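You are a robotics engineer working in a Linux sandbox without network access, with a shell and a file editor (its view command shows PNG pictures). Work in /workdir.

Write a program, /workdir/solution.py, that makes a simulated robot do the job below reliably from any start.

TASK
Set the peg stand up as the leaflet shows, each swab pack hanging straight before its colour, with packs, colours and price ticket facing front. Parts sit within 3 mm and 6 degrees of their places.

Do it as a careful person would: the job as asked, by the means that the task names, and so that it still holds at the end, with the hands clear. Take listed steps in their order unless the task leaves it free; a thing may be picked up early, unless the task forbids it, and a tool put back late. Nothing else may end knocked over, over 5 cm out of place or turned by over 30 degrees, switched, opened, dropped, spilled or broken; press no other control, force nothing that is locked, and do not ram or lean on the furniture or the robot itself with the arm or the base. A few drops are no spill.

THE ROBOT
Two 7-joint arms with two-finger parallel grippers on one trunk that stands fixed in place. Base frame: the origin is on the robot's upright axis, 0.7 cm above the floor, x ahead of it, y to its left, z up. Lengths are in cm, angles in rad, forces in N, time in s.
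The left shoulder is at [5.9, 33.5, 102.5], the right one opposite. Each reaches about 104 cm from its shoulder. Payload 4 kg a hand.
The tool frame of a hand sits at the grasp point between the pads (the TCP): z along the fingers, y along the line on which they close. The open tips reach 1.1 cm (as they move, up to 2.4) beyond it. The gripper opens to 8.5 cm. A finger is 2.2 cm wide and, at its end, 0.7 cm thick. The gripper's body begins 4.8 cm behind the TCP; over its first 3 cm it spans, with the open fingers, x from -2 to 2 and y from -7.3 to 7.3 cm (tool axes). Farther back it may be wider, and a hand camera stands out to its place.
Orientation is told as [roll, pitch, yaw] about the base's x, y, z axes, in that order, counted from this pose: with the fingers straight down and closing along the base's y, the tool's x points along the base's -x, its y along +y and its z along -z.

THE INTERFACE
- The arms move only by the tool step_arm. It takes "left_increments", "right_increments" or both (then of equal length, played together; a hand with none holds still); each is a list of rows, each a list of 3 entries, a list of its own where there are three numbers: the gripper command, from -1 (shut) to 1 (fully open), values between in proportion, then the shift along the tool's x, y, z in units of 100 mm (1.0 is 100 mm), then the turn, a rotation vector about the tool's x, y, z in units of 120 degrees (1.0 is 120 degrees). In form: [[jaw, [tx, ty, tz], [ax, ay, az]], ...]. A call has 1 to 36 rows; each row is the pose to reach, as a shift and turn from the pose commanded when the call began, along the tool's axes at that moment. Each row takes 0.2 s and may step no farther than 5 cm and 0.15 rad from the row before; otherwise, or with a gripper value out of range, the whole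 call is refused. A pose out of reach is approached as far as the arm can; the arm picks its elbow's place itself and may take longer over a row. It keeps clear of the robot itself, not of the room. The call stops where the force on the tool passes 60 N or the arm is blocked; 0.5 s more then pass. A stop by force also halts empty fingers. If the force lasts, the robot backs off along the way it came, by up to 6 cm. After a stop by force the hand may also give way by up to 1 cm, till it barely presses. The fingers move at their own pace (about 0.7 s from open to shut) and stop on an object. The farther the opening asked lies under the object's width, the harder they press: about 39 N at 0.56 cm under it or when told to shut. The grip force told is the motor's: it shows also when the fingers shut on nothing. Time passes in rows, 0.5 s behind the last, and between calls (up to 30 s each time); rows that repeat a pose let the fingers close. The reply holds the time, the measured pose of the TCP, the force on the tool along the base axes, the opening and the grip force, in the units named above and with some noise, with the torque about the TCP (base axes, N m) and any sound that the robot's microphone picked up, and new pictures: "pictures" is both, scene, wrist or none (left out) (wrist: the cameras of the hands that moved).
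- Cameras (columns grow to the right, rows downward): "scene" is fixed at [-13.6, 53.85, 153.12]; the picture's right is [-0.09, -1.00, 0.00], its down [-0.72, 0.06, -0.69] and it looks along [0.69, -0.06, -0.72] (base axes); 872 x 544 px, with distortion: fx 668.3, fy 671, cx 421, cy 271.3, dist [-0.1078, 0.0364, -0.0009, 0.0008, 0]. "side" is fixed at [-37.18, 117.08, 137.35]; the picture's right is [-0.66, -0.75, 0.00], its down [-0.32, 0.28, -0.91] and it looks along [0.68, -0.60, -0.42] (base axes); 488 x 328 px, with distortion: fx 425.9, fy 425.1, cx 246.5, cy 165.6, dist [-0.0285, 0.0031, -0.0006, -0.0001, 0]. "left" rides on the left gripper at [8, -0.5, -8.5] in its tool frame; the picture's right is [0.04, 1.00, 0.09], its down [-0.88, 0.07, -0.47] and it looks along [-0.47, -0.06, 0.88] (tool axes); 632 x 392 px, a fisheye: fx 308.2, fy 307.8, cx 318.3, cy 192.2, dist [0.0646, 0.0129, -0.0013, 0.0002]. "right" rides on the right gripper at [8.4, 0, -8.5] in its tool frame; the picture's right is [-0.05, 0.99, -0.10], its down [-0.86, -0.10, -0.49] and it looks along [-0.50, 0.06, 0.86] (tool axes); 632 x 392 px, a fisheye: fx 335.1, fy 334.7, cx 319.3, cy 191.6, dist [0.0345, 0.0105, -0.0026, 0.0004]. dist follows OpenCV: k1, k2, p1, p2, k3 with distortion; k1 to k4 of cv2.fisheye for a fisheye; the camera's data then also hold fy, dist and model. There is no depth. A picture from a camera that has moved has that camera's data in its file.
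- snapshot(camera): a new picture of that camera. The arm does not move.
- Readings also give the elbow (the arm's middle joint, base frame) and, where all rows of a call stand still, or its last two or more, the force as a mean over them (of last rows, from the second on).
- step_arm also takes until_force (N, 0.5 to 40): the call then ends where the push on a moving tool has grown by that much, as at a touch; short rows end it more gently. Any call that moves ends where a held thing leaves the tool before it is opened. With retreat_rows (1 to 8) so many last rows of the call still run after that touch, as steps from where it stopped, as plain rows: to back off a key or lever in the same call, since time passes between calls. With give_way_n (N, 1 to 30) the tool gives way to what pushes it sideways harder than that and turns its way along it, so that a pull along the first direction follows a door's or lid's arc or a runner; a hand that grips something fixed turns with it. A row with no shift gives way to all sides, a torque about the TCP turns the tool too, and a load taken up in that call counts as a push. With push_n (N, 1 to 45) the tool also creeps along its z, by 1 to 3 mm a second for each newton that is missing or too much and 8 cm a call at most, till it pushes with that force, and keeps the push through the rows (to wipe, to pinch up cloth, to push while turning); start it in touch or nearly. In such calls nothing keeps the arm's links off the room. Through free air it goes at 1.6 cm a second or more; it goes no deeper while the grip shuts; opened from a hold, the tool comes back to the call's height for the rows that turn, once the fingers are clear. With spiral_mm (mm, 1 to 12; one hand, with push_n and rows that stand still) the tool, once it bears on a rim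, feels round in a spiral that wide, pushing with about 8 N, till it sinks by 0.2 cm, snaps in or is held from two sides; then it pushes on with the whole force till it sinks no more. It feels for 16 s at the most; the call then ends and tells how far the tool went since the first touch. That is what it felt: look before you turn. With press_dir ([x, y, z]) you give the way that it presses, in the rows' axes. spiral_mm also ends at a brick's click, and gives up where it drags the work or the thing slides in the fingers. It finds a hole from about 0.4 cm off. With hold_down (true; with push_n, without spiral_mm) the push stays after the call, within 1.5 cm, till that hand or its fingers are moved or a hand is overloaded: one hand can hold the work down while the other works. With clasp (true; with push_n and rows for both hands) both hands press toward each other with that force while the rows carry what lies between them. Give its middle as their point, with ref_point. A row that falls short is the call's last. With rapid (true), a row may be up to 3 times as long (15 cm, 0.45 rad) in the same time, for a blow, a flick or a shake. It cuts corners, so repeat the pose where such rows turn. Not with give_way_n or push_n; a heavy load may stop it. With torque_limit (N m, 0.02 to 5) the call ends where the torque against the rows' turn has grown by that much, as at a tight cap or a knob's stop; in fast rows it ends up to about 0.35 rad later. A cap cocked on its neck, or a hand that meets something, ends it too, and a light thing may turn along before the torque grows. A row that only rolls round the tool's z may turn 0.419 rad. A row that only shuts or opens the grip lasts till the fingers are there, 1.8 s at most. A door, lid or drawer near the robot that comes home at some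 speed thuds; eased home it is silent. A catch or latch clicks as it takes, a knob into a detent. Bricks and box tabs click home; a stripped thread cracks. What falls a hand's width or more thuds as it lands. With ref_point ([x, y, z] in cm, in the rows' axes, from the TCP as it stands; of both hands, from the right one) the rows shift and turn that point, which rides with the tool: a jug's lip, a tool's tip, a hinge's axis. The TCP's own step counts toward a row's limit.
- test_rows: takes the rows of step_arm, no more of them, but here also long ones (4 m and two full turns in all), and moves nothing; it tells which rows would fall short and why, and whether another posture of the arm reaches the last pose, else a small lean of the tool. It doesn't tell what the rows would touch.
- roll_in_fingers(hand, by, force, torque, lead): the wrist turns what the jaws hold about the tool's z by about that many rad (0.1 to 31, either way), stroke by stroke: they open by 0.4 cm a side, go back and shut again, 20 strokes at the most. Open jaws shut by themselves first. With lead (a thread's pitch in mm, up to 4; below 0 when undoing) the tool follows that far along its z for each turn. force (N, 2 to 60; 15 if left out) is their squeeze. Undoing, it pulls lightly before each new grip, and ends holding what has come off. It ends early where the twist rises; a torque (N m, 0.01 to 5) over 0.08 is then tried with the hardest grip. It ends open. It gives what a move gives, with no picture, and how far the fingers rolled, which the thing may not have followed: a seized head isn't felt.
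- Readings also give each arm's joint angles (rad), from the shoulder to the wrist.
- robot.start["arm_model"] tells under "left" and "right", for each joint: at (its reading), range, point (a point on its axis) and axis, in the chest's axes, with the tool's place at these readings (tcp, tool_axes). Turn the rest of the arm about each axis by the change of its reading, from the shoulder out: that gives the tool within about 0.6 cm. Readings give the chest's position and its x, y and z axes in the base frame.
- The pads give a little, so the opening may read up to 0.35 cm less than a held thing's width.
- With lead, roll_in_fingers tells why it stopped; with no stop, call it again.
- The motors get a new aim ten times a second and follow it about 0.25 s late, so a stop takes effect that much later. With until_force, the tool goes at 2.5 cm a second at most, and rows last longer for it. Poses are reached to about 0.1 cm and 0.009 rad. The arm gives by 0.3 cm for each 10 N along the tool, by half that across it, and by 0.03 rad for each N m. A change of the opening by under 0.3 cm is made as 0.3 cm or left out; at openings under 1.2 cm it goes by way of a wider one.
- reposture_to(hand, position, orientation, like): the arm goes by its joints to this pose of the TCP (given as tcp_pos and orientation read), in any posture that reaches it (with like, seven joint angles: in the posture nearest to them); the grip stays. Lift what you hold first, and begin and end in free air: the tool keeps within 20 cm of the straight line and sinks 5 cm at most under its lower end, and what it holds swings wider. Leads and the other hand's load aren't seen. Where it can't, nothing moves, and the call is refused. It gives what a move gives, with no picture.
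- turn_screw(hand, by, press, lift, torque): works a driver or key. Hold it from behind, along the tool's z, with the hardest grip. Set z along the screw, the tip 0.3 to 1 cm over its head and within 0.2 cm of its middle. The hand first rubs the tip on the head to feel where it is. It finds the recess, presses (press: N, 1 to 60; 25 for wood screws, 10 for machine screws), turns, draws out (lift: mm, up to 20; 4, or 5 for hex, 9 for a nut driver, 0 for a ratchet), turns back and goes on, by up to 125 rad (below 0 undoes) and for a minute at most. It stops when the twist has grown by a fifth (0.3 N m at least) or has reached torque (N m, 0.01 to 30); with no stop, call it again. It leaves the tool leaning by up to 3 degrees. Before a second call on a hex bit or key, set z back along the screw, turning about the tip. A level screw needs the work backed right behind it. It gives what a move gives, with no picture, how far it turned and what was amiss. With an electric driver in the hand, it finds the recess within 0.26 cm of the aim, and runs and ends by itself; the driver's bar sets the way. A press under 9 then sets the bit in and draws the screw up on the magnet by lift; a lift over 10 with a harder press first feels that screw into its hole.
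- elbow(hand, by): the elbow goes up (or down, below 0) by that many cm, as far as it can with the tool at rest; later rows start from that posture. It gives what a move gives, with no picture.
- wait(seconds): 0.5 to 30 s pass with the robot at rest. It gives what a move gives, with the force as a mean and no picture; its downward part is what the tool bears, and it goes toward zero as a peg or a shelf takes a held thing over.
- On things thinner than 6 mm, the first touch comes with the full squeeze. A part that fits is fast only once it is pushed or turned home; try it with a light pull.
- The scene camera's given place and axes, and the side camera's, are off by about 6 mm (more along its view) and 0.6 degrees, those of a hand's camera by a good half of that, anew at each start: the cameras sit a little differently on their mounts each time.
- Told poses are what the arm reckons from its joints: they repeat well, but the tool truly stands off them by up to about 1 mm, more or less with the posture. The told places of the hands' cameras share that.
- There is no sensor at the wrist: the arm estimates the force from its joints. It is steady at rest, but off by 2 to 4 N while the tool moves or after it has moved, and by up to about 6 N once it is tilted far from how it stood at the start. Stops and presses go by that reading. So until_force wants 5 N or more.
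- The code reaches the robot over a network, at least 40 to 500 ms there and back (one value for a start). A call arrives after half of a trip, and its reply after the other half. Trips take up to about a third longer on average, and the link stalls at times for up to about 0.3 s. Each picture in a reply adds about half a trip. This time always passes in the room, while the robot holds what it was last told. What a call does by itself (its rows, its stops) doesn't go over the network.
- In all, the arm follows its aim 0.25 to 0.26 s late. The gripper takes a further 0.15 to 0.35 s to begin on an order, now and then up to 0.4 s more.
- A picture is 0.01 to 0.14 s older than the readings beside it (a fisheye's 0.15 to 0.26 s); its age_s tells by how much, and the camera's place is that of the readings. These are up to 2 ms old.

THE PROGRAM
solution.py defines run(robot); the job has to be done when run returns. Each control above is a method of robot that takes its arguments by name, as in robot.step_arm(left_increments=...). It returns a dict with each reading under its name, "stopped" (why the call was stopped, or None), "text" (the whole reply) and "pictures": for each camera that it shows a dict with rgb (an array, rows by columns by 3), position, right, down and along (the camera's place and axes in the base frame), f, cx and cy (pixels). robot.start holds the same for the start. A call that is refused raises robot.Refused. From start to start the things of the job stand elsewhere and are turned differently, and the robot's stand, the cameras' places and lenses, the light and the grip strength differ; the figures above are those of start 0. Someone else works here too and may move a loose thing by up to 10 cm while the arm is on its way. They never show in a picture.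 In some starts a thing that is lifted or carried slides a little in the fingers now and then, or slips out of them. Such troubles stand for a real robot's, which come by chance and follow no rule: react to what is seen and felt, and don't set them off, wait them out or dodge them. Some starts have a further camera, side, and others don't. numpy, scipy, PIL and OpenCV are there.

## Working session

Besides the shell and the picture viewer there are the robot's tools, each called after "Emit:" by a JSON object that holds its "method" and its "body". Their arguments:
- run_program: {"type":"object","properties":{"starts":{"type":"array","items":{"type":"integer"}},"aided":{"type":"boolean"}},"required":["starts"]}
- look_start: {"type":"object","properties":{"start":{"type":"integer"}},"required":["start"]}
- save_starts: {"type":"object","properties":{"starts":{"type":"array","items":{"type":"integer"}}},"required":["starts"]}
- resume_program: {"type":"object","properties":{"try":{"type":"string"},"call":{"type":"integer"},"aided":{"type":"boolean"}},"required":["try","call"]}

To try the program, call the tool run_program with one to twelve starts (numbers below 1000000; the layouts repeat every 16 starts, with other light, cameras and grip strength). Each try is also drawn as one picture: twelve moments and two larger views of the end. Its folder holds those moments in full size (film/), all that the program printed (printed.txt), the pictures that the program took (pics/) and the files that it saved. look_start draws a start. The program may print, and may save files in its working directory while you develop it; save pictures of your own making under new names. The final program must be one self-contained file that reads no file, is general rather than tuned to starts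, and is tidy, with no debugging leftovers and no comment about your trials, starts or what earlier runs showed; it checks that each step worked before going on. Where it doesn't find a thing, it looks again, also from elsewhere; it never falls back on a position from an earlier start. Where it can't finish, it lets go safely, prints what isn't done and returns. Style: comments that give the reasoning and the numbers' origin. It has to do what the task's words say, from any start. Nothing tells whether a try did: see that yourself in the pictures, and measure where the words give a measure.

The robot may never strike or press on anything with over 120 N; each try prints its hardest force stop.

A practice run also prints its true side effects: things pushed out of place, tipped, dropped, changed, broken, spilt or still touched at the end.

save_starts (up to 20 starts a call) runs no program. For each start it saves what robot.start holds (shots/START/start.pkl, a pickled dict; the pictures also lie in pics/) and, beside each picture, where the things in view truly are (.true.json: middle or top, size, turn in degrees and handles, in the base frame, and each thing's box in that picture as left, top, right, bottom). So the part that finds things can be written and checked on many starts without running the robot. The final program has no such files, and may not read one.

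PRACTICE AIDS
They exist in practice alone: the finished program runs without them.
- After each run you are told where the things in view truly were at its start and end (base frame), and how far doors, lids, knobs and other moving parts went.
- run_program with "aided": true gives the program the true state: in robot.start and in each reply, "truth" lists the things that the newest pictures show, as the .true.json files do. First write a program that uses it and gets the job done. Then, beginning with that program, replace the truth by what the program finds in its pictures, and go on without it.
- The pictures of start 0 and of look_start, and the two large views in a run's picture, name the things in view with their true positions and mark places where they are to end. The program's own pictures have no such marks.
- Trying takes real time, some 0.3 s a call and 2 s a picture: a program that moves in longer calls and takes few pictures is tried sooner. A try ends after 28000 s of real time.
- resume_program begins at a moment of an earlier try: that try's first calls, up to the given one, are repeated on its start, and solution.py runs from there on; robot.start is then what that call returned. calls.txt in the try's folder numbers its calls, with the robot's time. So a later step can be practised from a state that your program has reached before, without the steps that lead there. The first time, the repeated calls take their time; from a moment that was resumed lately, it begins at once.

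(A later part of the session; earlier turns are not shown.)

```bash
cd /workdir && ls && wc -l src/*.py && cat mk.sh && cat src/z_dev.py
```

```text
mk.sh
pics
runs
shots
solution.py
src
src_014
start0
tmp
  148 src/a_geom.py
  102 src/b_models.py
   84 src/c_find.py
   67 src/c_fit.py
  138 src/c_vision.py
  164 src/d_arm.py
  270 src/e_bench.py
  694 src/f_job.py
   46 src/x1.py
   31 src/x2.py
   18 src/x3.py
   43 src/x_base.py
   79 src/z_dev.py
 1884 total
cd /workdir; cat src/a_geom.py src/b_models.py src/c_vision.py src/c_fit.py src/c_find.py src/d_arm.py src/e_bench.py src/f_job.py > tmp/all.py
(cat tmp/all.py; echo "RESUME='$1'"; cat src/z_dev.py) > tmp/lib.py; cp tmp/lib.py solution.py
import pickle, time, traceback, os, inspect as _insp
np.set_printoptions(precision=3,suppress=True,linewidth=220)
_D=dict(n=0,t=0,pics=[],truth={},k=0,out=None)
def log(*a):
    if _D['out'] is None: _D['out']=open('dbg.txt','w')
    print('[%d %.0fs]'%(_D['n'],_D['t']),*[round(float(x),3) if isinstance(x,(float,np.floating)) else x for x in a],file=_D['out'],flush=True)
class Rec:
    def __init__(s,r): s._r=r; s.start=r.start; s.Refused=r.Refused
    def __getattr__(s,name):
        f=getattr(s._r,name)
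        def call(**k):
            _D['n']+=1; d=f(**k); _D['t']=d.get('time_s',_D['t'])
            if name=='snapshot':
                a=_D['job'].arm; _D['truth']=d.get('truth',[])
                _D['pics'].append(dict(tag='/'.join(x.function for x in _insp.stack(0)[2:6]),n=_D['n'],pic=d['pictures'][k['camera']],tool=a.tool,w=a.opening,truth=d.get('truth',[])))
            else:
                extra=[l for l in d['text'].split('\n') if not l.startswith(('left','right','time_s','chest'))]
                if d['stopped'] or extra: log('   >>',str(d['stopped'])[:50 if 'changed by as' in str(d['stopped']) else 200],[l[:150] for l in extra if str(d['stopped'])[:20] not in l])
            return d
        return call
def _crop(v,part,T,centre,half):
    c=v.pixels(apply(T,centre)[None])[0]; k=160/half
    A=np.array([[k,0,k*(half-c[0])],[0,k,k*(half-c[1])]]); im=cv2.warpAffine((255*(v.rgb*200/v.white/255).clip(0,1)**.7).astype(np.uint8)[:,:,::-1],A,(320,320),flags=cv2.INTER_CUBIC)
    P=apply(T,part.outline(apply(inv(T),v.camera[:3,3]))[0]); P=P[~v.fingers.hide(P,v.camera[:3,3])]
    for p in v.pixels(P): cv2.circle(im,tuple(np.int32((A@np.r_[p,1])*16).tolist()),16,(255,0,255) if 'green' in part.name else (0,255,0),-1,cv2.LINE_AA,4)
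    return im
def report(job,tag,thing,views,*more):
    T=thing.pose; C=thing.part.solid.corners(); c=(C.min(0)+C.max(0))/2 if "pack" not in thing.part.name else np.array([0,-.7,5.6])*job.kit.scale; mid=apply(T,c); key=thing.part.name.split()[0]
    tr=[t for t in _D['truth'] if key in t['name'].split()]; e=''
    if tr:
        t=min(tr,key=lambda t:norm(t['centre']-mid)); e='ERR %s yaw %.0f/%s tilt %.0f/%s'%(((mid-t['centre'])@job.board[:3,:3]).round(2),np.degrees(heading(T[:3,0])),t.get('yaw'),np.degrees(np.arccos(T[2,2].clip(-1,1))),t.get('tilt'))
    L=inv(job.board)@T; log('#%d'%_D['k'],tag,thing.part.name,'m%.2f'%thing.merit,L[:3,3].round(2),np.degrees(rotvec(L)).round(1),*more,e)
    for v in views[:3]:
        px=v.pixels(apply(T,C)).clip(0,(632,392)); im=_crop(v,thing.part,T,c,np.clip(abs(px-v.pixels(mid[None])).max()*1.15,30,200))
        cv2.putText(im,'%d %s'%(_D['k'],tag),(3,14),0,.5,(0,255,255),1,cv2.LINE_AA); _D.setdefault('crops',[]).append((_D['k'],tag,thing.part.name,cv2.imencode('.jpg',im)[1]))
    _D['k']+=1
def checkpoint(job,name):
    r=job.robot; job.robot=job.arm.robot=None
    for t in job.loose+job.built: t.__dict__.pop('dev',None)
    def flat(t): return None if t is None else (t.part.name,t.pose,t.merit)
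    st={k:v for k,v in job.__dict__.items() if k not in('arm','kit','loose','built','load','grasp')}
    pickle.dump((st,job.arm.__dict__,job.kit.scale,[flat(t) for t in job.loose],[flat(t) for t in job.built],flat(job.load),_D['n']),open('cp_%s.pkl'%name,'wb'))
    job.robot=job.arm.robot=r; log('CHECKPOINT',name,'cpu %.0f'%time.process_time())
def restore(path,robot):
    st,arm,k,loose,built,load,n=pickle.load(open(path,'rb')); job=Job.__new__(Job); job.__dict__.update(st); job.arm=Arm.__new__(Arm); job.arm.__dict__.update(arm); job.kit=Kit(k)
    mk=lambda t:t and Thing(job.kit.named(t[0]),*t[1:]); job.loose=[mk(t) for t in loose]; job.built=[mk(t) for t in built]; job.load=mk(load); job.robot=job.arm.robot=robot; _D['n']=n
    return job
_run=run
def run(robot):
    robot=Rec(robot)
    try: _run(robot); _D['job'].look(); log('END')
    except Exception: log(traceback.format_exc()); raise
    finally:
        pickle.dump(_D['pics'],open('log.pkl','wb')); pickle.dump(_D.get('crops',[]),open('crops.pkl','wb')); checkpoint(_D['job'],'end')
if RESUME.startswith('drop'):
    def _drops(self):
        self.helper.follow(self.helper.within_reach(shift(y=-20, z=3) @ self.helper.aim)); self.find_board(); rng=np.random.default_rng(int(self.arm.tool[0,3]*1000))
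        names=RESUME.split(':')[1].split(',')
        if names[0]!='panel': self.settle('panel',1)
        for name in names:
            name=name+' pack'*(name in COLOURS); k=self.kit.scale
            goal=self.board@(shift(0,-4.8*k,1.3*k) if name=='ticket' else shift(0,3.5*k,.6*k) if name=='panel' else shift(0,-6,7.5))
            for rnd in range(3):
              for attempt in range(2):
                try:
                    log('=====',name,rnd)
                    if not self.load: self.fetch(name,[goal],0)
                    log('entered'); break
                except Failed as e:
                    log('TROUBLE',name,e)
                    try: self.recover()
                    except Failed as e: log('TROUBLE2',e)
              if not self.load: break
              x,y=rng.uniform(*{'ticket':((-22,-6),(0,-2)),'panel':((-22,0),(0,6))}.get(name,((8,-7),(26,6))))
              T=self.board@shift(x,y,rng.uniform(5,14))@turn(rng.uniform(-.4,.4)*Z)
              while self.room([self.holding(T)])<1: T=shift(z=2)@T
              self.go(self.holding(T)); self.arm.grip(self.grasp.width+1); self.arm.grip(self.grasp.width+1); self.note_fallen(self.held()); self.load=None; log('DROPPED')
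        return []
    Job.run=_drops
```

```bash
cd /workdir && cat src/f_job.py
```

```text
# ---------------------------------------------------------------- taking and holding

SPARE = 0.8     # the jaws come to a part, and leave it, at least this much wider than it is
# Free places to stand a part on, in front of the rail and the foot and on the bench at the left.
WITHDRAWN = 18              # so far back the right hand can turn with a part, clear of the left
MEETING = (20, -11, 28)     # where the hands meet: over the board, in easy reach of both
RESTS = ((-25, -10), (-12, -10), (3, -10), (-45, -4), (-45, 8))


class Grasp:
    """A way to hold a part: the tool's pose in the part's frame and the width between the pads.

    The hand comes from, and goes to, a pose that lies by back along the fingers. The jaws are
    asked for squeeze less than the width; from 0.56 cm on that is their full force.
    """

    def __init__(self, tips, fingers, camera, width, cost=0.0, squeeze=0.8, back=5.5, grazes=0):
        self.pose = frame(tips, fingers, camera) @ shift(z=-tip_reach(width))
        self.width, self.cost, self.shut, self.back = width, cost, max(width - squeeze, 0), back
        self.grazes = grazes

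    def hand(self):
        """The open hand on its way to the part, in the part's frame."""
        hand = hand_boxes(self.width + SPARE)
        return hand.at(self.pose @ shift(z=-self.grazes)) + hand.at(self.pose @ shift(z=-self.back))


def leaning(side, degrees):
    """The fingers' direction when the hand leans so far from the part's top toward that side."""
    return -Z * np.cos(np.radians(degrees)) - side * np.sin(np.radians(degrees))


def grasps(part, scale):
    """The ways to hold a part."""
    wide, thick, high = part.size
    if part.kind == "pack":
        # Lightly by the blister's sides: that spares the card, and the camera sees hole and peg.
        return [Grasp((0, -1.45, high - 5.55), leaning(-Y, 12), Y, 4.4 * scale, squeeze=0.3, back=8)]
    if part.kind == "panel":
        # By a tooth, as near the middle as lets the camera look past the end at the slot.
        return [Grasp((wide / 2 - 6) * side + (high - 3.4) * Z, -Z, side, thick) for side in (X, -X)]
    if part.kind == "ticket":
        # By an end, leaning outward, so that the hand passes under and beside the hanging packs.
        return [Grasp((wide / 2 - 1.05) * side + (high - 1.25) * Z, leaning(side, lean), Z, thick,
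                      (65 - lean) / 15, back=3.5) for side in (X, -X) for lean in (55, 60, 65)]
    # A hook may lie any way. The tips go as far past its middle as peg and bench allow.
    by_faces = [Grasp(-past * side + up * scale * Z, leaning(side, lean),
                      camera * np.cross(Y, leaning(side, lean)), thick, cost)
                for side in (X, -X) for camera in (1, -1)
                for lean, past, up, cost in ((0, 0, 1.7, 0), (0, 0, 2.9, 1.5), (45, -0.15, 1.8, 1),
                                             (60, 0.15, 2.35, 1.5), (90, 0.55, 2.7, 2),
                                             (110, 0.3, 2.9, 2.5), (130, -0.05, 2.9, 3))]
    by_sides = [Grasp((0, y, up * scale), leaning(-Y, lean), camera * np.cross(X, leaning(-Y, lean)), wide, 1)
                for lean, y, up in ((0, -0.5, 1.7), (45, -0.2, 1.9), (135, -0.2, 1.9)) for camera in (1, -1)]
    return by_faces + by_sides


def flat_grasps(part, scale):
    """The ways to pick up a flat part that has fallen over: gently, across its width."""
    wide, thick, high = part.size
    if part.kind == "pack":
        # By the blister; face down, by the card where the blister stiffens it.
        return [Grasp((0, y, up * scale), leaning(side, lean), camera * np.cross(X, leaning(side, lean)),
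                      width, abs(lean - 90) / 30 + abs(up - 5.8) / 3, squeeze=0.25)
                for lean in (50, 70, 90, 110, 130) for up in (4.6, 5.8, 7) for camera in (1, -1)
                for corner in [1.1 * abs(np.cos(np.radians(lean)))]
                for side, y, width in ((-Y, -0.35 - corner, 4.4 * scale), (Y, -0.9 + corner, 5.6 * scale))]
    if part.kind == "ticket":
        return [Grasp((x, -side * thick / 2, high / 2), -side * Y, camera * X, high, 0.5 * (x == 0), squeeze=0.25, grazes=0.35)
                for x in (-3.5, 0, 3.5) for side in (1, -1) for camera in (1, -1)]
    return []


def helper_grasps(part, scale):
    """The ways in which the other hand holds such a part while it is taken anew."""
    wide, thick, high = part.size
    if part.kind == "pack":
        return [Grasp(scale * (x * side + (0, -0.7, up)), leaning(side, lean), camera * np.cross(Y, leaning(side, lean)),
                      thick, squeeze=0.3)
                for side in (X, -X) for camera in (1, -1) for lean, x, up in ((90, 0, 1.6), (135, 0, 2))]
    return [Grasp((wide / 2 - 2.2) * side + (high - 2) * Z, leaning(side, lean), camera * Z, thick)
            for side in (X, -X) for camera in (1, -1) for lean in (45, 75)]


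class Handler(Bench):
    """Takes parts, watches them in the fingers and lets them go."""

    def __init__(self, robot):
        super().__init__(robot)
        self.grasp = None       # how the load is held
        self.gripped = None     # the load's pose in the tool frame when it was last known for sure

    def effort(self, T, grasp, but=None):
        """How awkward it is to have a part at T in this grasp; infinite if it can't be done."""
        tools = [T @ grasp.pose @ shift(z=-back) for back in (0, grasp.back)]
        if tools[0][2, 2] > 0.1:
            return np.inf
        strain = max(self.arm.posture(tool)[1] for tool in tools)
        if strain > 3:
            return np.inf
        # The grasps of packs and ticket are shaped to just pass the packs that already hang.
        packs = [thing for thing in self.built if thing.part.kind == "pack"]
        around = self.obstacles(but, *packs) + (self.kit.leaflet + self.kit.ground).at(self.board)
        room = grasp.hand().at(T).gap(around)
        return strain + 0.3 / room if room > 0.12 else np.inf

    def plan(self, thing, goals):
        """The cheapest way to one of the goals: its cost, the first grasp, and the pose in which
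        to put the thing down if it has to be taken anew on the way (only hooks stand firmly)."""
        options = grasps(thing.part, self.kit.scale)
        first = np.array([grasp.cost + self.effort(thing.pose, grasp, thing) for grasp in options])
        onward = last = np.array([min(self.effort(T, grasp, thing) for T in goals) for grasp in options])
        log("plan", first, "\n     ", last)  #dev
        rests = self.rests(thing) if thing.part.kind == "hook" and (first + last).min() > 5 else []
        if rests:
            table = np.array([[grasp.cost / 2 + self.effort(T, grasp, thing) for grasp in options] for T in rests])
            for _ in range(2):
                via = table + (table + onward).min(1, keepdims=True) + 1
                onward = np.minimum(last, via.min(0))
        best = np.argmin(first + onward)
        rest = rests[via[:, best].argmin()] if onward[best] < last[best] else None
        log("chosen", best, (first + onward)[best], None if rest is None else (inv(self.board) @ rest)[:3].round(1).tolist())  #dev
        return (first + onward)[best], options[best], rest

    def rests(self, thing):
        """Poses in which the thing could be put down, at the two places with the most room."""
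        around, places = self.obstacles(thing), np.array(RESTS) * self.kit.scale
        places = sorted((self.board @ shift(*place, self.kit.floor(place)) for place in places),
                        key=lambda T: -min(Boxes(T, (1, 1, 1)).gap(around), 2.5))[:2]
        poses = [T @ turn(angle * Z) @ stance for T in places for stance, _ in thing.part.stances[:4]
                 for angle in np.radians(np.arange(0, 360, 45))]
        return [T for T in poses if thing.part.solid.at(T).gap(around) > 0.7]

    def grip(self, thing, grasp, doubt=0.05):
        """Grip the thing, whose place is known to about doubt, checking that it is there."""
        arm, part, around = self.arm, thing.part, self.obstacles(thing)
        tool = thing.pose @ grasp.pose
        spare = max((2.0, 1.5, 1.1, SPARE),
                    key=lambda s: min(hand_boxes(grasp.width + s).at(tool).gap(around), s / 2))
        arm.grip(grasp.width + spare)
        self.go(tool @ shift(z=-grasp.back))
        view = self.look()
        T, share = refine(part, [view], thing.pose, around, (doubt,) * 3 + (doubt / 15,) * 3, part.middle)
        report(self, "hover", Thing(part, T), [view], share, cover(part, [view], T[None]), spare, (T - thing.pose)[:3, 3])  #dev
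        if share * cover(part, [view], T[None])[0] < 0.06:
            raise Failed("it is no longer where it was seen")
        if not arm.line(T @ grasp.pose, until_force=10):
            raise Failed("the fingers met something on their way to it")
        arm.grip(grasp.shut)
        log("gripped", arm.opening, grasp.width, arm.force)  #dev
        self.grasp, self.gripped = grasp, inv(grasp.pose)
        if self.empty() or arm.opening > grasp.width + 0.4:
            raise Failed("the fingers did not close on it")
        (self.built if thing in self.built else self.loose).remove(thing)
        self.load = Thing(part, self.gripped)
        self.load.place = thing.place

    def take(self, thing, grasp, lift=3.0):
        self.grip(thing, grasp)
        if not self.arm.line(shift(z=lift) @ self.arm.aim, until_force=20):
            raise Failed("it did not lift freely")
        self.check_load()

    def empty(self):
        """Whether the jaws have reached the opening asked, which a part between them prevents."""
        return self.arm.opening < self.grasp.shut + 0.08

    def check_load(self, hanging=True):
        """See how the load lies in the fingers, where it can only slide and turn along the pads.

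        A hook or pack that hangs freely may have slid down. Each guess but the first has to fit
        clearly better to be believed.
        """
        view, part = self.look(), self.load.part
        guesses = [(self.gripped, 0), (self.load.pose, 0.05)]
        if hanging and part.kind in ("hook", "pack"):
            guesses += [(pose(-down * view.tool[2, :3]) @ self.load.pose, 0.09) for down in (0.5, 1, 1.5, 2)]
        found = []
        for start, handicap in guesses:
            x, share = fit(part, [view], lambda x: view.tool @ nudge(x) @ start,
                           (0.2, 0.05, 0.2, 0.003, 0.05, 0.003), (16, 12, 8, 5, 3, 2), self.obstacles())
            found.append(Thing(part, nudge(x) @ start, share - handicap))
        best = max(found, key=lambda thing: thing.merit)
        D = best.pose @ self.grasp.pose  #dev
        report(self, "load", Thing(part, view.tool @ best.pose, best.merit), [view], D[:3, 3].round(2), np.degrees(rotvec(D)).round(1), found.index(best), self.arm.opening)  #dev
        if best.merit < 0.15 or self.empty():
            raise Failed("it is not in the fingers as it was taken")
        self.load.pose = best.pose
        return view

    def holding(self, T):
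        """The tool's pose with the load at T."""
        return T @ inv(self.load.pose)

    def held(self):
        """The load as it stands in the base frame."""
        thing = Thing(self.load.part, self.arm.tool @ self.load.pose)
        thing.place, thing.grasp = self.load.place, self.grasp
        return thing

    def release(self, things):
        """Open the fingers and draw them back; the load joins that list of things."""
        things.append(self.held())
        things is self.built and self.look()  #dev
        self.arm.grip(self.grasp.width + SPARE)
        self.load = None
        self.arm.follow(self.arm.aim @ shift(z=-self.grasp.back))
        return things[-1]

    def put_down(self, T):
        """Lower the load at T till it is felt to stand, and let go."""
        self.go(self.holding(shift(z=3.5) @ T))
        with contextlib.suppress(Failed):
            self.check_load()
        self.arm.line(self.holding(shift(z=2) @ T), self.holding(shift(z=-1.5) @ T), step=0.2, until_force=6)
        return self.release(self.loose)

    def set_aside(self):
        """Put the load down at a free place, upright if that can be done."""
        rests = self.rests(self.load)
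        if not rests:
            raise Failed("there is no room to put it down")
        self.put_down(min(rests, key=lambda T: self.effort(T, self.grasp) - 2 * T[2, 2]))

    # -- handing over

    def meeting(self, part, grasp, helping):
        """How awkward it is for the hands to hold the part in these two grasps, and its pose then.

        The left hand comes from above and the right one from its own side, about level.
        """
        place = apply(self.board, MEETING)
        outward = level(heading(place - self.helper.shoulder))
        options = [(np.inf, None)]
        for axes in Rotation.random(1500, 0).as_matrix():
            T = pose(place, axes) @ pose(-part.middle)
            tool = T @ helping.pose
            if tool[:3, 2] @ outward > 0.6 and tool[2, 2] < 0.2 and (T @ grasp.pose)[2, 2] < -0.6:
                strain = max(self.helper.posture(tool @ shift(z=-back))[1] for back in (0, WITHDRAWN))
                options.append((strain + self.effort(T, grasp) if strain < 3 else np.inf, T))
        return min(options, key=lambda option: option[0])

    def reach_in(self, tool):
        """Turn the right hand well clear of the left, and bring it to this pose along its fingers."""
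        helper, clear = self.helper, tool @ shift(z=-WITHDRAWN)
        posture = helper.posture(clear, like=helper.posture(tool)[0])[0]
        if posture is not None:
            helper.reposture(clear, posture)
        if not (helper.is_at(clear) and helper.line(tool @ shift(z=-5))
                and helper.line(tool, until_force=12) and helper.is_at(tool)):
            raise Failed("the right hand did not get to it")

    def hand_over(self, onward):
        """Have the right hand hold the load, and take it from there in the onward grasp."""
        part, helper = self.load.part, self.helper
        ways = [(self.meeting(part, self.grasp, helping), self.meeting(part, onward, helping), helping)
                for helping in helper_grasps(part, self.kit.scale)
                if helping.hand().gap(self.grasp.hand() + onward.hand()) > 0.4]
        log("ways", np.array([way[0][0] + way[1][0] for way in ways]))  #dev
        ways = [way for way in ways if np.isfinite(way[0][0] + way[1][0])]
        if not ways:
            raise Failed("the hands can't both hold it")
        (_, give), (_, take), helping = min(ways, key=lambda way: way[0][0] + way[1][0])
        self.go(self.holding(give))
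        self.check_load()
        parked, joints = helper.tool, helper.joints
        try:
            helper.grip(helping.width + 2.5)
            self.reach_in(self.held().pose @ helping.pose)
            self.look()  #dev
            helper.grip(helping.shut)
            log("helper", helper.opening, helping.width, helper.force)  #dev
< truncated lines 273-397 >
...ts stops. The panel rocks in its slot with all that it
        bears, so the fit starts from several leans, of which the last known is favoured.
        """
        others = sum((thing.solid for thing in self.loose + self.built if thing is not base),
                     self.held().solid if self.load else NO_BOXES)
        starts = [base.pose]
        if base in self.built:
            others += self.kit.foot.boxes.at(self.board)
            starts += [self.rocked(lean - self.lean()) @ base.pose for lean in np.linspace(-ROCKING, ROCKING, 7)]
        doubt = {"foot": (0.1, 0.1, 0.01, 1e-4, 1e-4, 0.003), "panel": (0.02, 0.05, 0.02, 0.01, 1e-4, 0.003),
                 "hook": (0.1, 0.2, 0.03, 0.005, 0.003, 0.02)}[base.part.kind]
        fits = [refine(base.part, views, T, others, doubt) for T in starts]
        T, share = max(fits, key=lambda fitted: fitted[1] + 0.12 * (fitted is fits[0]))
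        report(self, "base", Thing(base.part, T), views, share)  #dev
        if share > 0.35:
            if base in self.built:
                was, now = (apply(P, 2 * base.part.middle) - self.pivot() for P in (base.pose, T))
                self.note_rocking((now - was) @ self.board[:3, 1] / now[2])
            base.pose = T

    def square_up(self):
        """Lean the panel back between open fingers, and let it come upright again.

        That levers its lower edge against the slot's front wall, so that the packs' weight finds
        no play in which to tip it forward.
        """
        panel, k, arm = self.built[0], self.kit.scale, self.arm
        play, (_, thick, high) = 0.7, panel.part.size
        options = [Grasp(NOTCHES[2] / 2 * k * side + (high - 1.1) * Z, -Z, side, thick + 2 * play) for side in (X, -X)]
        over = min(options, key=lambda grasp: arm.posture(panel.pose @ grasp.pose)[1])
        arm.grip(over.width)
        self.go(shift(z=3) @ panel.pose @ over.pose)
        self.measure(panel, [self.look()])
        if not arm.line(panel.pose @ over.pose, step=0.4, until_force=6):
            raise Failed("the fingers did not go over the panel")
        upright, back = self.rocked(-self.lean()) @ panel.pose @ over.pose, self.board[:3, 1]
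        # Without packs the panel may stay leaning back, so the other finger follows it forward.
        arm.line(*[pose(y * back) @ upright for y in (ROCKING * high + play + 0.1, 0.25 - play, 0)], step=0.12)
        self.note_rocking(-self.lean())
        arm.follow(shift(z=4) @ upright)

    # -- panel, hooks and ticket

    def tap(self, T):
        """Stand the load on its lower edge at T, as one squares a deck of cards.

        The camera sees panel and ticket edge on and can't tell if they have slid or sagged. The
        touch turns them level between the pads and tells how low they hang.
        """
        tool = T @ self.grasp.pose
        self.go(T @ shift(0, -2.3, 3.5) @ self.grasp.pose)
        self.arm.follow(shift(z=2.3) @ tool)
        self.look()  #dev
        if self.arm.line(shift(z=-1) @ tool, step=0.2, until_force=12):
            raise Failed("it was not felt to touch the foot")
        log("tap", self.arm.tool[2, 3] - tool[2, 3], self.arm.force)  #dev
        self.gripped = self.load.pose = inv(self.grasp.pose) @ shift(z=tool[2, 3] - self.arm.tool[2, 3])

    def seat(self, base, home):
        """Lower the load into its slot or notch, which has 0.1 cm of play.

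        Tilted, with one corner first, it only has to be right across the slot. That corner then
        feels for the slot's end, and the rest is turned down after it.
        """
        arm, part, k = self.arm, self.load.part, self.kit.scale
        hook = part.kind == "hook"
        depth, rise, press = np.multiply(SEATS[part.kind], (k, 1, 1))
        legs = HOOK_SLOT * k * hook         # a hook's legs reach this far below the bridge that sits
        side = np.sign(apply(self.grasp.pose, (2, 0, -10))[0]) * (-1 if hook else 1)
        corner, inset = np.array([side * part.size[0] / 2, 0, legs]), 0.45 * rise

        def at(x, y, z, tilt=1):
            """The tool's pose with the leading corner so far from its corner of the opening."""
            return self.holding(base.pose @ home @ shift(side * x, y, depth + z)
                                @ turn(tilt * side * rise / part.size[0] * Y, corner))

        def corners():
            """How far the two lower corners are from their places."""
            both = np.array([corner, corner * (-1, 1, 1)])
            return apply(inv(base.pose @ home) @ self.held().pose, both) - both

        def now(tag, *more):  #dev
            log(tag, *more, ((corners()[0] - depth * Z) * (side, 1, 1)).round(2), round(corners()[1, 2] - depth, 2), (arm.force @ self.board[:3, :3]).round(1))  #dev

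        if hook:
            self.go(at(-inset, -3, legs + 2.5))
            self.check_load()
            self.arm.follow(at(-inset, 0, legs + 2.3))
        else:
            self.tap(base.pose @ home @ shift(0, -0.35 - part.size[1], depth))
        for y in (0, 0.06, -0.06, 0.12, -0.12, 0.2, -0.2):
            self.arm.follow(at(-inset, 0, legs + 0.8))
            self.measure(base, [self.check_load()])
            self.arm.follow(at(-inset, y, legs + 0.5))
            if not arm.line(at(-inset, y, -rise / 2), step=0.2, until_force=6):
                now("blocked", y)  #dev
                continue
            now("entered", y)  #dev
            wall = 0
            if not arm.line(at(press, y, -rise / 2), step=0.12, until_force=6):
                wall = side * corners()[0, 0]
            now("slid", wall)  #dev
            arm.line(at(wall + min(press, 0.25), y, -0.6 * rise, 0), step=0.15, angle=0.04)
            now("upright")  #dev
            arm.line(at(wall, y, -0.9 * depth, 0), at(wall, y, -depth - 1.5, 0), step=0.2, until_force=8)
            now("home")  #dev
            self.check_load(hanging=False)
            now("seen")  #dev
            if corners()[:, 2].max() < 0.5:
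                return
            self.arm.follow(shift(z=depth + legs + 0.5 - corners()[:, 2].min()) @ arm.aim)
        raise Failed("it did not go in")

    # -- packs

    def on_peg(self, y, drop):
        """A hanging pack's pose in the hook's frame, with its hole by drop under the peg's axis."""
        k = self.kit.scale
        height = np.interp(-y, -PEG[:, 1] * k, PEG[:, 2] * k) - drop
        return shift(0, y, height) @ turn(PACK_LEAN * X) @ shift(z=-PACK_HOLE * k)

    def hanging(self, hook, y, drop):
        """The same in the base frame, but square to the board however the hook is turned."""
        T = hook.pose @ self.on_peg(y, drop)
        return turn(rotvec(self.board @ inv(hook.pose)), apply(T, PACK_HOLE * self.kit.scale * Z)) @ T

    def thread(self, hook):
        """Bring the pack's hole over the peg, as far as its place."""
        k = self.kit.scale
        tip = PEG[1, 1] * k

        def at(y, drop):
            return self.holding(self.hanging(hook, y, drop))

        self.go(at(tip - 3.5, 0))
        self.check_load()
        for drop in (0, 0.3, -0.3):
            self.arm.follow(at(tip - 0.8, drop))
            self.measure(hook, [self.check_load()])
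            before = self.load.pose
            went = self.arm.line(at(tip - 0.4, drop), at(PACK_Y * k, drop), step=0.3, angle=0.04, until_force=6)
            log("thread", went, self.arm.force @ self.board[:3, :3])  #dev
            self.measure(hook, [self.check_load(hanging=False)])
            # A peg that misses the hole is felt, or it turns the pack in the fingers.
            if went and norm(rotvec(inv(before) @ self.load.pose)) < 0.12:
                return
        self.arm.follow(at(tip - 2, drop))
        raise Failed("its hole did not go over the peg")

    def hang(self, hook):
        """Lower the threaded pack till the peg bears it."""
        k = self.kit.scale
        poses = [self.hanging(hook, PACK_Y * k, drop) for drop in (0.1, HOLE_PLAY * k + 0.1)]
        self.arm.line(*map(self.holding, poses), step=0.15, angle=0.04)
        log("lowered", self.arm.force @ self.board[:3, :3])  #dev

    # -- the steps

    def arrived(self):
        """Whether the load is within a peg's free length of the place that it is meant for."""
        if self.load.place is None:
            return False
        base, home = self.load.place
        return norm(apply(base.pose @ home, self.load.part.middle) - self.held().middle) < 3

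    def install(self, name, attempt):
        """Fetch such a part, unless it is in the hand, and leave it at its place."""
        places = self.places(name)
        if not self.load:
            self.fetch(name, [base.pose @ home for base, home in places], attempt // 2)
        self.load.place = min(places, key=lambda place: self.effort(place[0].pose @ place[1], self.grasp))
        base, home = self.load.place
        if self.load.part.kind == "pack":
            if not self.arrived():
                self.thread(base)
            self.hang(base)
        else:
            self.seat(base, home)
        self.release(self.built)

    def review(self, thing):
        """Look at a thing on the stand; gives how far it is shifted and turned from its place."""
        (base, home), part, k = thing.place, thing.part, self.kit.scale
        pack = part.kind == "pack"
        anchor, target = PACK_HOLE * k * Z * pack, apply(base.pose @ home, 0.8 * part.size[2] * Z)
        # Weight keeps a pack plumb. From the front its edges are lost against its stripe.
        doubt = (0.2, 0.3, 0.15, 0.01, 0.015, 0.08) if pack else (0.2, 0.2, 0.3, 0.03, 0.04, 0.08)
        front = 0.05 if pack else -0.5
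        for aside, distance in ((0.45, 18), (0.2, 22)):
            views = self.look_at(target, [self.board[:3, :3] @ (x, front, 1) for x in (aside, -aside)], distance)
            if not views:
                continue
            self.measure(base, views)
            place = self.hanging(base, PACK_Y * k, HOLE_PLAY * k) if pack else base.pose @ home
            guesses = {"pack": [shift(y=y) for y in (-2, -1, 1)], "panel": [turn(a * X) for a in (-ROCKING, ROCKING)]}
            fits = [refine(part, views, place @ guess, self.obstacles(thing), doubt, anchor, (14, 10, 7, 5, 3, 2))
                    for guess in [np.eye(4)] + guesses.get(part.kind, [shift(z=0.7), shift(z=1.4)])]
            T, share = max(fits, key=lambda fitted: fitted[1] + 0.05 * (fitted is fits[0]))
            off = inv(place) @ T
            report(self, "review", Thing(part, T), views, share, cover(part, views, T[None]), (apply(off, anchor) - anchor).round(2), np.degrees(rotvec(off)).round(1))  #dev
            if share > 0.25:
                thing.pose = T
                if part.kind == "panel":
                    self.stripes = stripes(views, T, k)
                return apply(off, anchor) - anchor, rotvec(off)
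        self.built.remove(thing)
        self.note_fallen(thing)
        raise Failed("it is not seen at its place")

    def note_fallen(self, thing):
        """Have the thing looked for on the bench under where it last was."""
        self.loose.append(Thing(thing.part, shift(z=self.board[2, 3] - thing.pose[2, 3]) @ thing.pose))

    def recover(self):
        """Get the hand clear after a step went wrong, and note it if the load is gone."""
        arm = self.arm
        if self.load and self.empty():
            (self.built.append if self.arrived() else self.note_fallen)(self.held())
            self.load = None
        if not self.load:
            arm.grip(arm.opening + SPARE * (self.grasp is not None and arm.opening < self.grasp.width + 0.5))
        elif self.load.part.kind == "pack" and self.arrived():
            return                          # it is on its peg, and would lift the hook out
        self.arm.follow(shift(z=4) @ arm.aim)
        if self.load and self.load.part.kind == "hook":
            self.set_aside()                # a new grip undoes any slide that the camera missed

    def in_place(self, thing, leeway):
        """Check a thing on the stand, and set about correcting it if it isn't right.

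        The task allows 0.3 cm and 0.1 rad. Slots and notches hold their parts that well once they
        are down, except that the panel's lean shifts the hooks by 0.17 cm for each 0.01 rad.
        A pack is free to slide along its peg and to turn.
        """
        shifted, turned = map(abs, self.review(thing))
        if thing.part.kind == "pack":
            right = shifted[1] < 0.2 * leeway and turned[2] < 0.05 * leeway
        else:
            right = shifted[2] < 0.4 and turned.max() < 0.1
        if thing.part.kind == "panel" and len(self.built) > 1:
            right = turned[0] < 0.009 * leeway
            if not right:
                log("AGAIN")  #dev
                self.square_up()
        elif not right:
            log("AGAIN")  #dev
            self.take(thing, thing.grasp, 0.3 if thing.part.kind == "pack" else 4)
        return right

    def settle(self, name, count):
        """See to it that the count-th part of this name sits in its place; False if that fails."""
        for attempt in range(6):
            try:
                log("=====", name, attempt)  #dev
                if len(self.on_stand(name)) < count:
                    self.install(name, attempt)
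                elif name == "panel" and attempt == 0:
                    self.square_up()
                if self.in_place(self.on_stand(name)[-1], 1 + 0.15 * attempt):
                    checkpoint(self, "s%d" % len(self.built))  #dev
                    return True
            except (Failed, self.robot.Refused) as trouble:
                print(f"{name}: {trouble}")
                log("TROUBLE", name, trouble)  #dev
                with contextlib.suppress(Failed, self.robot.Refused):
                    self.recover()
        return False

    def leave(self):
        """Put down what is still held, and lift the hand clear."""
        if self.load and self.arrived():
            self.release(self.built)
        elif self.load:
            self.set_aside()
        self.arm.follow(self.arm.within_reach(shift(z=5) @ self.arm.aim))

    def run(self):
        """Do the job; gives the names of the parts that are not known to be in place."""
        # The left hand does the job. The right one draws in, out of the left wrist's way.
        self.helper.follow(self.helper.within_reach(shift(y=-20, z=3) @ self.helper.aim))
        self.find_board()
        checkpoint(self, "board")  #dev
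        for i, step in enumerate(STEPS):
            if not self.settle(*step):
                return sorted({name for name, _ in STEPS[i:]})
        return []


def run(robot):
    job = Job(robot)
    _D['job'] = job  #dev
    try:
        undone = job.run()
        print("Not done: " + ", ".join(undone) if undone else "The peg stand is set up.")
    except (Failed, robot.Refused) as trouble:
        print(f"Nothing is done: {trouble}")
    with contextlib.suppress(Failed, robot.Refused):
        job.leave()
```

```bash
cd /workdir && sed -n 255,402p src/f_job.py
```

```text
        part, helper = self.load.part, self.helper
        ways = [(self.meeting(part, self.grasp, helping), self.meeting(part, onward, helping), helping)
                for helping in helper_grasps(part, self.kit.scale)
                if helping.hand().gap(self.grasp.hand() + onward.hand()) > 0.4]
        log("ways", np.array([way[0][0] + way[1][0] for way in ways]))  #dev
        ways = [way for way in ways if np.isfinite(way[0][0] + way[1][0])]
        if not ways:
            raise Failed("the hands can't both hold it")
        (_, give), (_, take), helping = min(ways, key=lambda way: way[0][0] + way[1][0])
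        self.go(self.holding(give))
        self.check_load()
        parked, joints = helper.tool, helper.joints
        try:
            helper.grip(helping.width + 2.5)
            self.reach_in(self.held().pose @ helping.pose)
            self.look()  #dev
            helper.grip(helping.shut)
            log("helper", helper.opening, helping.width, helper.force)  #dev
            if helper.opening < helping.shut + 0.08:
                raise Failed("the right hand did not close on it")
            thing = self.release(self.loose)
            helper.follow(helper.aim @ shift(z=-WITHDRAWN))
            thing.pose = take
            self.go(take @ onward.pose @ shift(z=-onward.back - 4))
            self.reach_in(take @ helping.pose)
            self.grip(thing, onward, 0.2)
        finally:
            self.dismiss(helping, parked, joints)
        self.check_load()

    def dismiss(self, helping, parked, joints):
        helper = self.helper
        helper.grip(helping.width + 2)
        if not helper.is_at(parked):
            helper.line(helper.within_reach(helper.aim @ shift(z=-WITHDRAWN)))
            helper.reposture(parked, joints)

    def pick_up_fallen(self, thing, goals):
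        """Take a flat part that has fallen over, and change to a grasp that suits the goals."""
        part, k = thing.part, self.kit.scale
        firsts = [(grasp.cost + self.effort(thing.pose, grasp, thing), grasp) for grasp in flat_grasps(part, k)]
        lasts = [(grasp.cost + self.effort(goals[0], grasp, thing), grasp) for grasp in grasps(part, k)]
        ways = [(a + b, first, last) for a, first in firsts for b, last in lasts if np.isfinite(a + b)]
        log("fallen", len(ways), np.sort([a for a, _ in firsts])[:4])  #dev
        for _, first, last in sorted(ways, key=lambda way: way[0]):
            if any(helping.hand().gap(first.hand() + last.hand()) > 0.4 for helping in helper_grasps(part, k)):
                self.take(thing, first)
                return self.hand_over(last)
        raise Failed("there is no way to take it as it lies")

    # -- fetching

    def locate(self, name, skip):
        """A loose thing of this name, seen from near; the whole bench is searched if need be."""
        for again in range(3):
            if again:
                aside = shift(3 * again - 3, 3 * again - 3)
                self.take_stock(self.tour([self.board @ aside @ hand_pose(*view) for view in SURVEY]))
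            # Hooks that lie need the room at the notches most, so they come first.
            known = sorted((thing for thing in self.loose if thing.part.name == name),
                           key=lambda thing: (thing.merit < 0.12, thing.pose[2, 2] > 0.7, round(thing.middle[0])))
            for i in range(len(known)):
                thing = self.inspect(known[(skip + i) % len(known)])
                if thing:
                    return thing
        raise Failed("it was not found")

    def fetch(self, name, goals, skip):
        """Get such a part into the hand, held so that it can go to one of the goals."""
        thing = self.locate(name, skip)
        for _ in range(4):
            cost, grasp, rest = self.plan(thing, goals)
            if not np.isfinite(cost):
                return self.pick_up_fallen(thing, goals)
            self.take(thing, grasp)
            if rest is None:
                return
            thing = self.inspect(self.put_down(rest))
            if not thing:
                break
        raise Failed("it did not stay as it was put down")


# ---------------------------------------------------------------- the job

# The leaflet's steps: a part's name, and how many such are then on the stand. A step that
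# comes again is checked again, since the hooks and the ticket shake the stand as they go in.
PACKS = tuple((colour + " pack", 1) for colour in COLOURS)
PANEL = ("panel", 1)
STEPS = (PANEL, ("hook", 1), ("hook", 2), ("hook", 3), PANEL, *PACKS, ("ticket", 1), PANEL, *PACKS)
# The depth of each part's slot or notch; how much higher the trailing corner is held on the way
# in; and how far past its expected place the slot's end is felt for.
SEATS = {"panel": (2.0, 1.4, 0.3), "hook": (1.6, 0.6, 0.2), "ticket": (1.3, 1.5, 0.8)}
ROCKING = 0.05                  # the panel's play of 0.1 cm over its slot's depth
PACK_Y = -2.94                  # a pack's place along its peg, from the leaflet's view from above
PACK_LEAN = np.radians(5)       # a pack hangs so, because the blister's weight is before the card
HOLE_PLAY = 0.4                 # the hole's radius less the peg's


class Job(Handler):
    """Sets the stand up."""

    def on_stand(self, name):
        return [thing for thing in self.built if thing.part.name == name]

    def places(self, name):
        """The free places for such a part: the thing that takes it, and its pose in that one's frame."""
        k = self.kit.scale
        if name in ("panel", "ticket"):
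            y = PANEL_Y if name == "panel" else TICKET_Y
            return [(Thing(self.kit.foot, self.board), shift(0, y * k, (FOOT_TOP - SEATS[name][0]) * k))]
        panel, hooks = self.built[0], self.on_stand("hook")
        if name == "hook":
            homes = [shift(x * k, 0, (NOTCH_FLOOR - HOOK_SLOT) * k) for x in NOTCHES]
            return [(panel, home) for home in homes
                    if all(norm((panel.pose @ home - hook.pose)[:3, 3]) > 3 for hook in hooks)]
        hooks.sort(key=lambda hook: hook.middle @ panel.pose[:3, 0])
        return [(hooks[self.stripes.index(name.split()[0])], self.on_peg(PACK_Y * k, HOLE_PLAY * k))]

    # -- the panel's lean

    def pivot(self):
        """The point halfway down its slot about which the panel rocks."""
        return apply(self.built[0].pose, SEATS["panel"][0] / 2 * self.kit.scale * Z)

    def lean(self):
        """How far the panel leans back."""
        return self.built[0].pose[:3, 2] @ self.board[:3, 1]

    def rocked(self, angle):
        """The turn that leans the panel back by this angle."""
        return turn(-angle * self.board[:3, 0], self.pivot())

    def note_rocking(self, angle):
        rocking = self.rocked(angle)
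        for thing in self.built:
            if thing.part.kind != "ticket":
                thing.pose = rocking @ thing.pose

    def measure(self, base, views):
        """Bring up to date the pose of the thing that takes a part.

        The foot shifts a little between its stops. The panel rocks in its slot with all that it
        bears, so the fit starts from several leans, of which the last known is favoured.
        """
        others = sum((thing.solid for thing in self.loose + self.built if thing is not base),
                     self.held().solid if self.load else NO_BOXES)
        starts = [base.pose]
```

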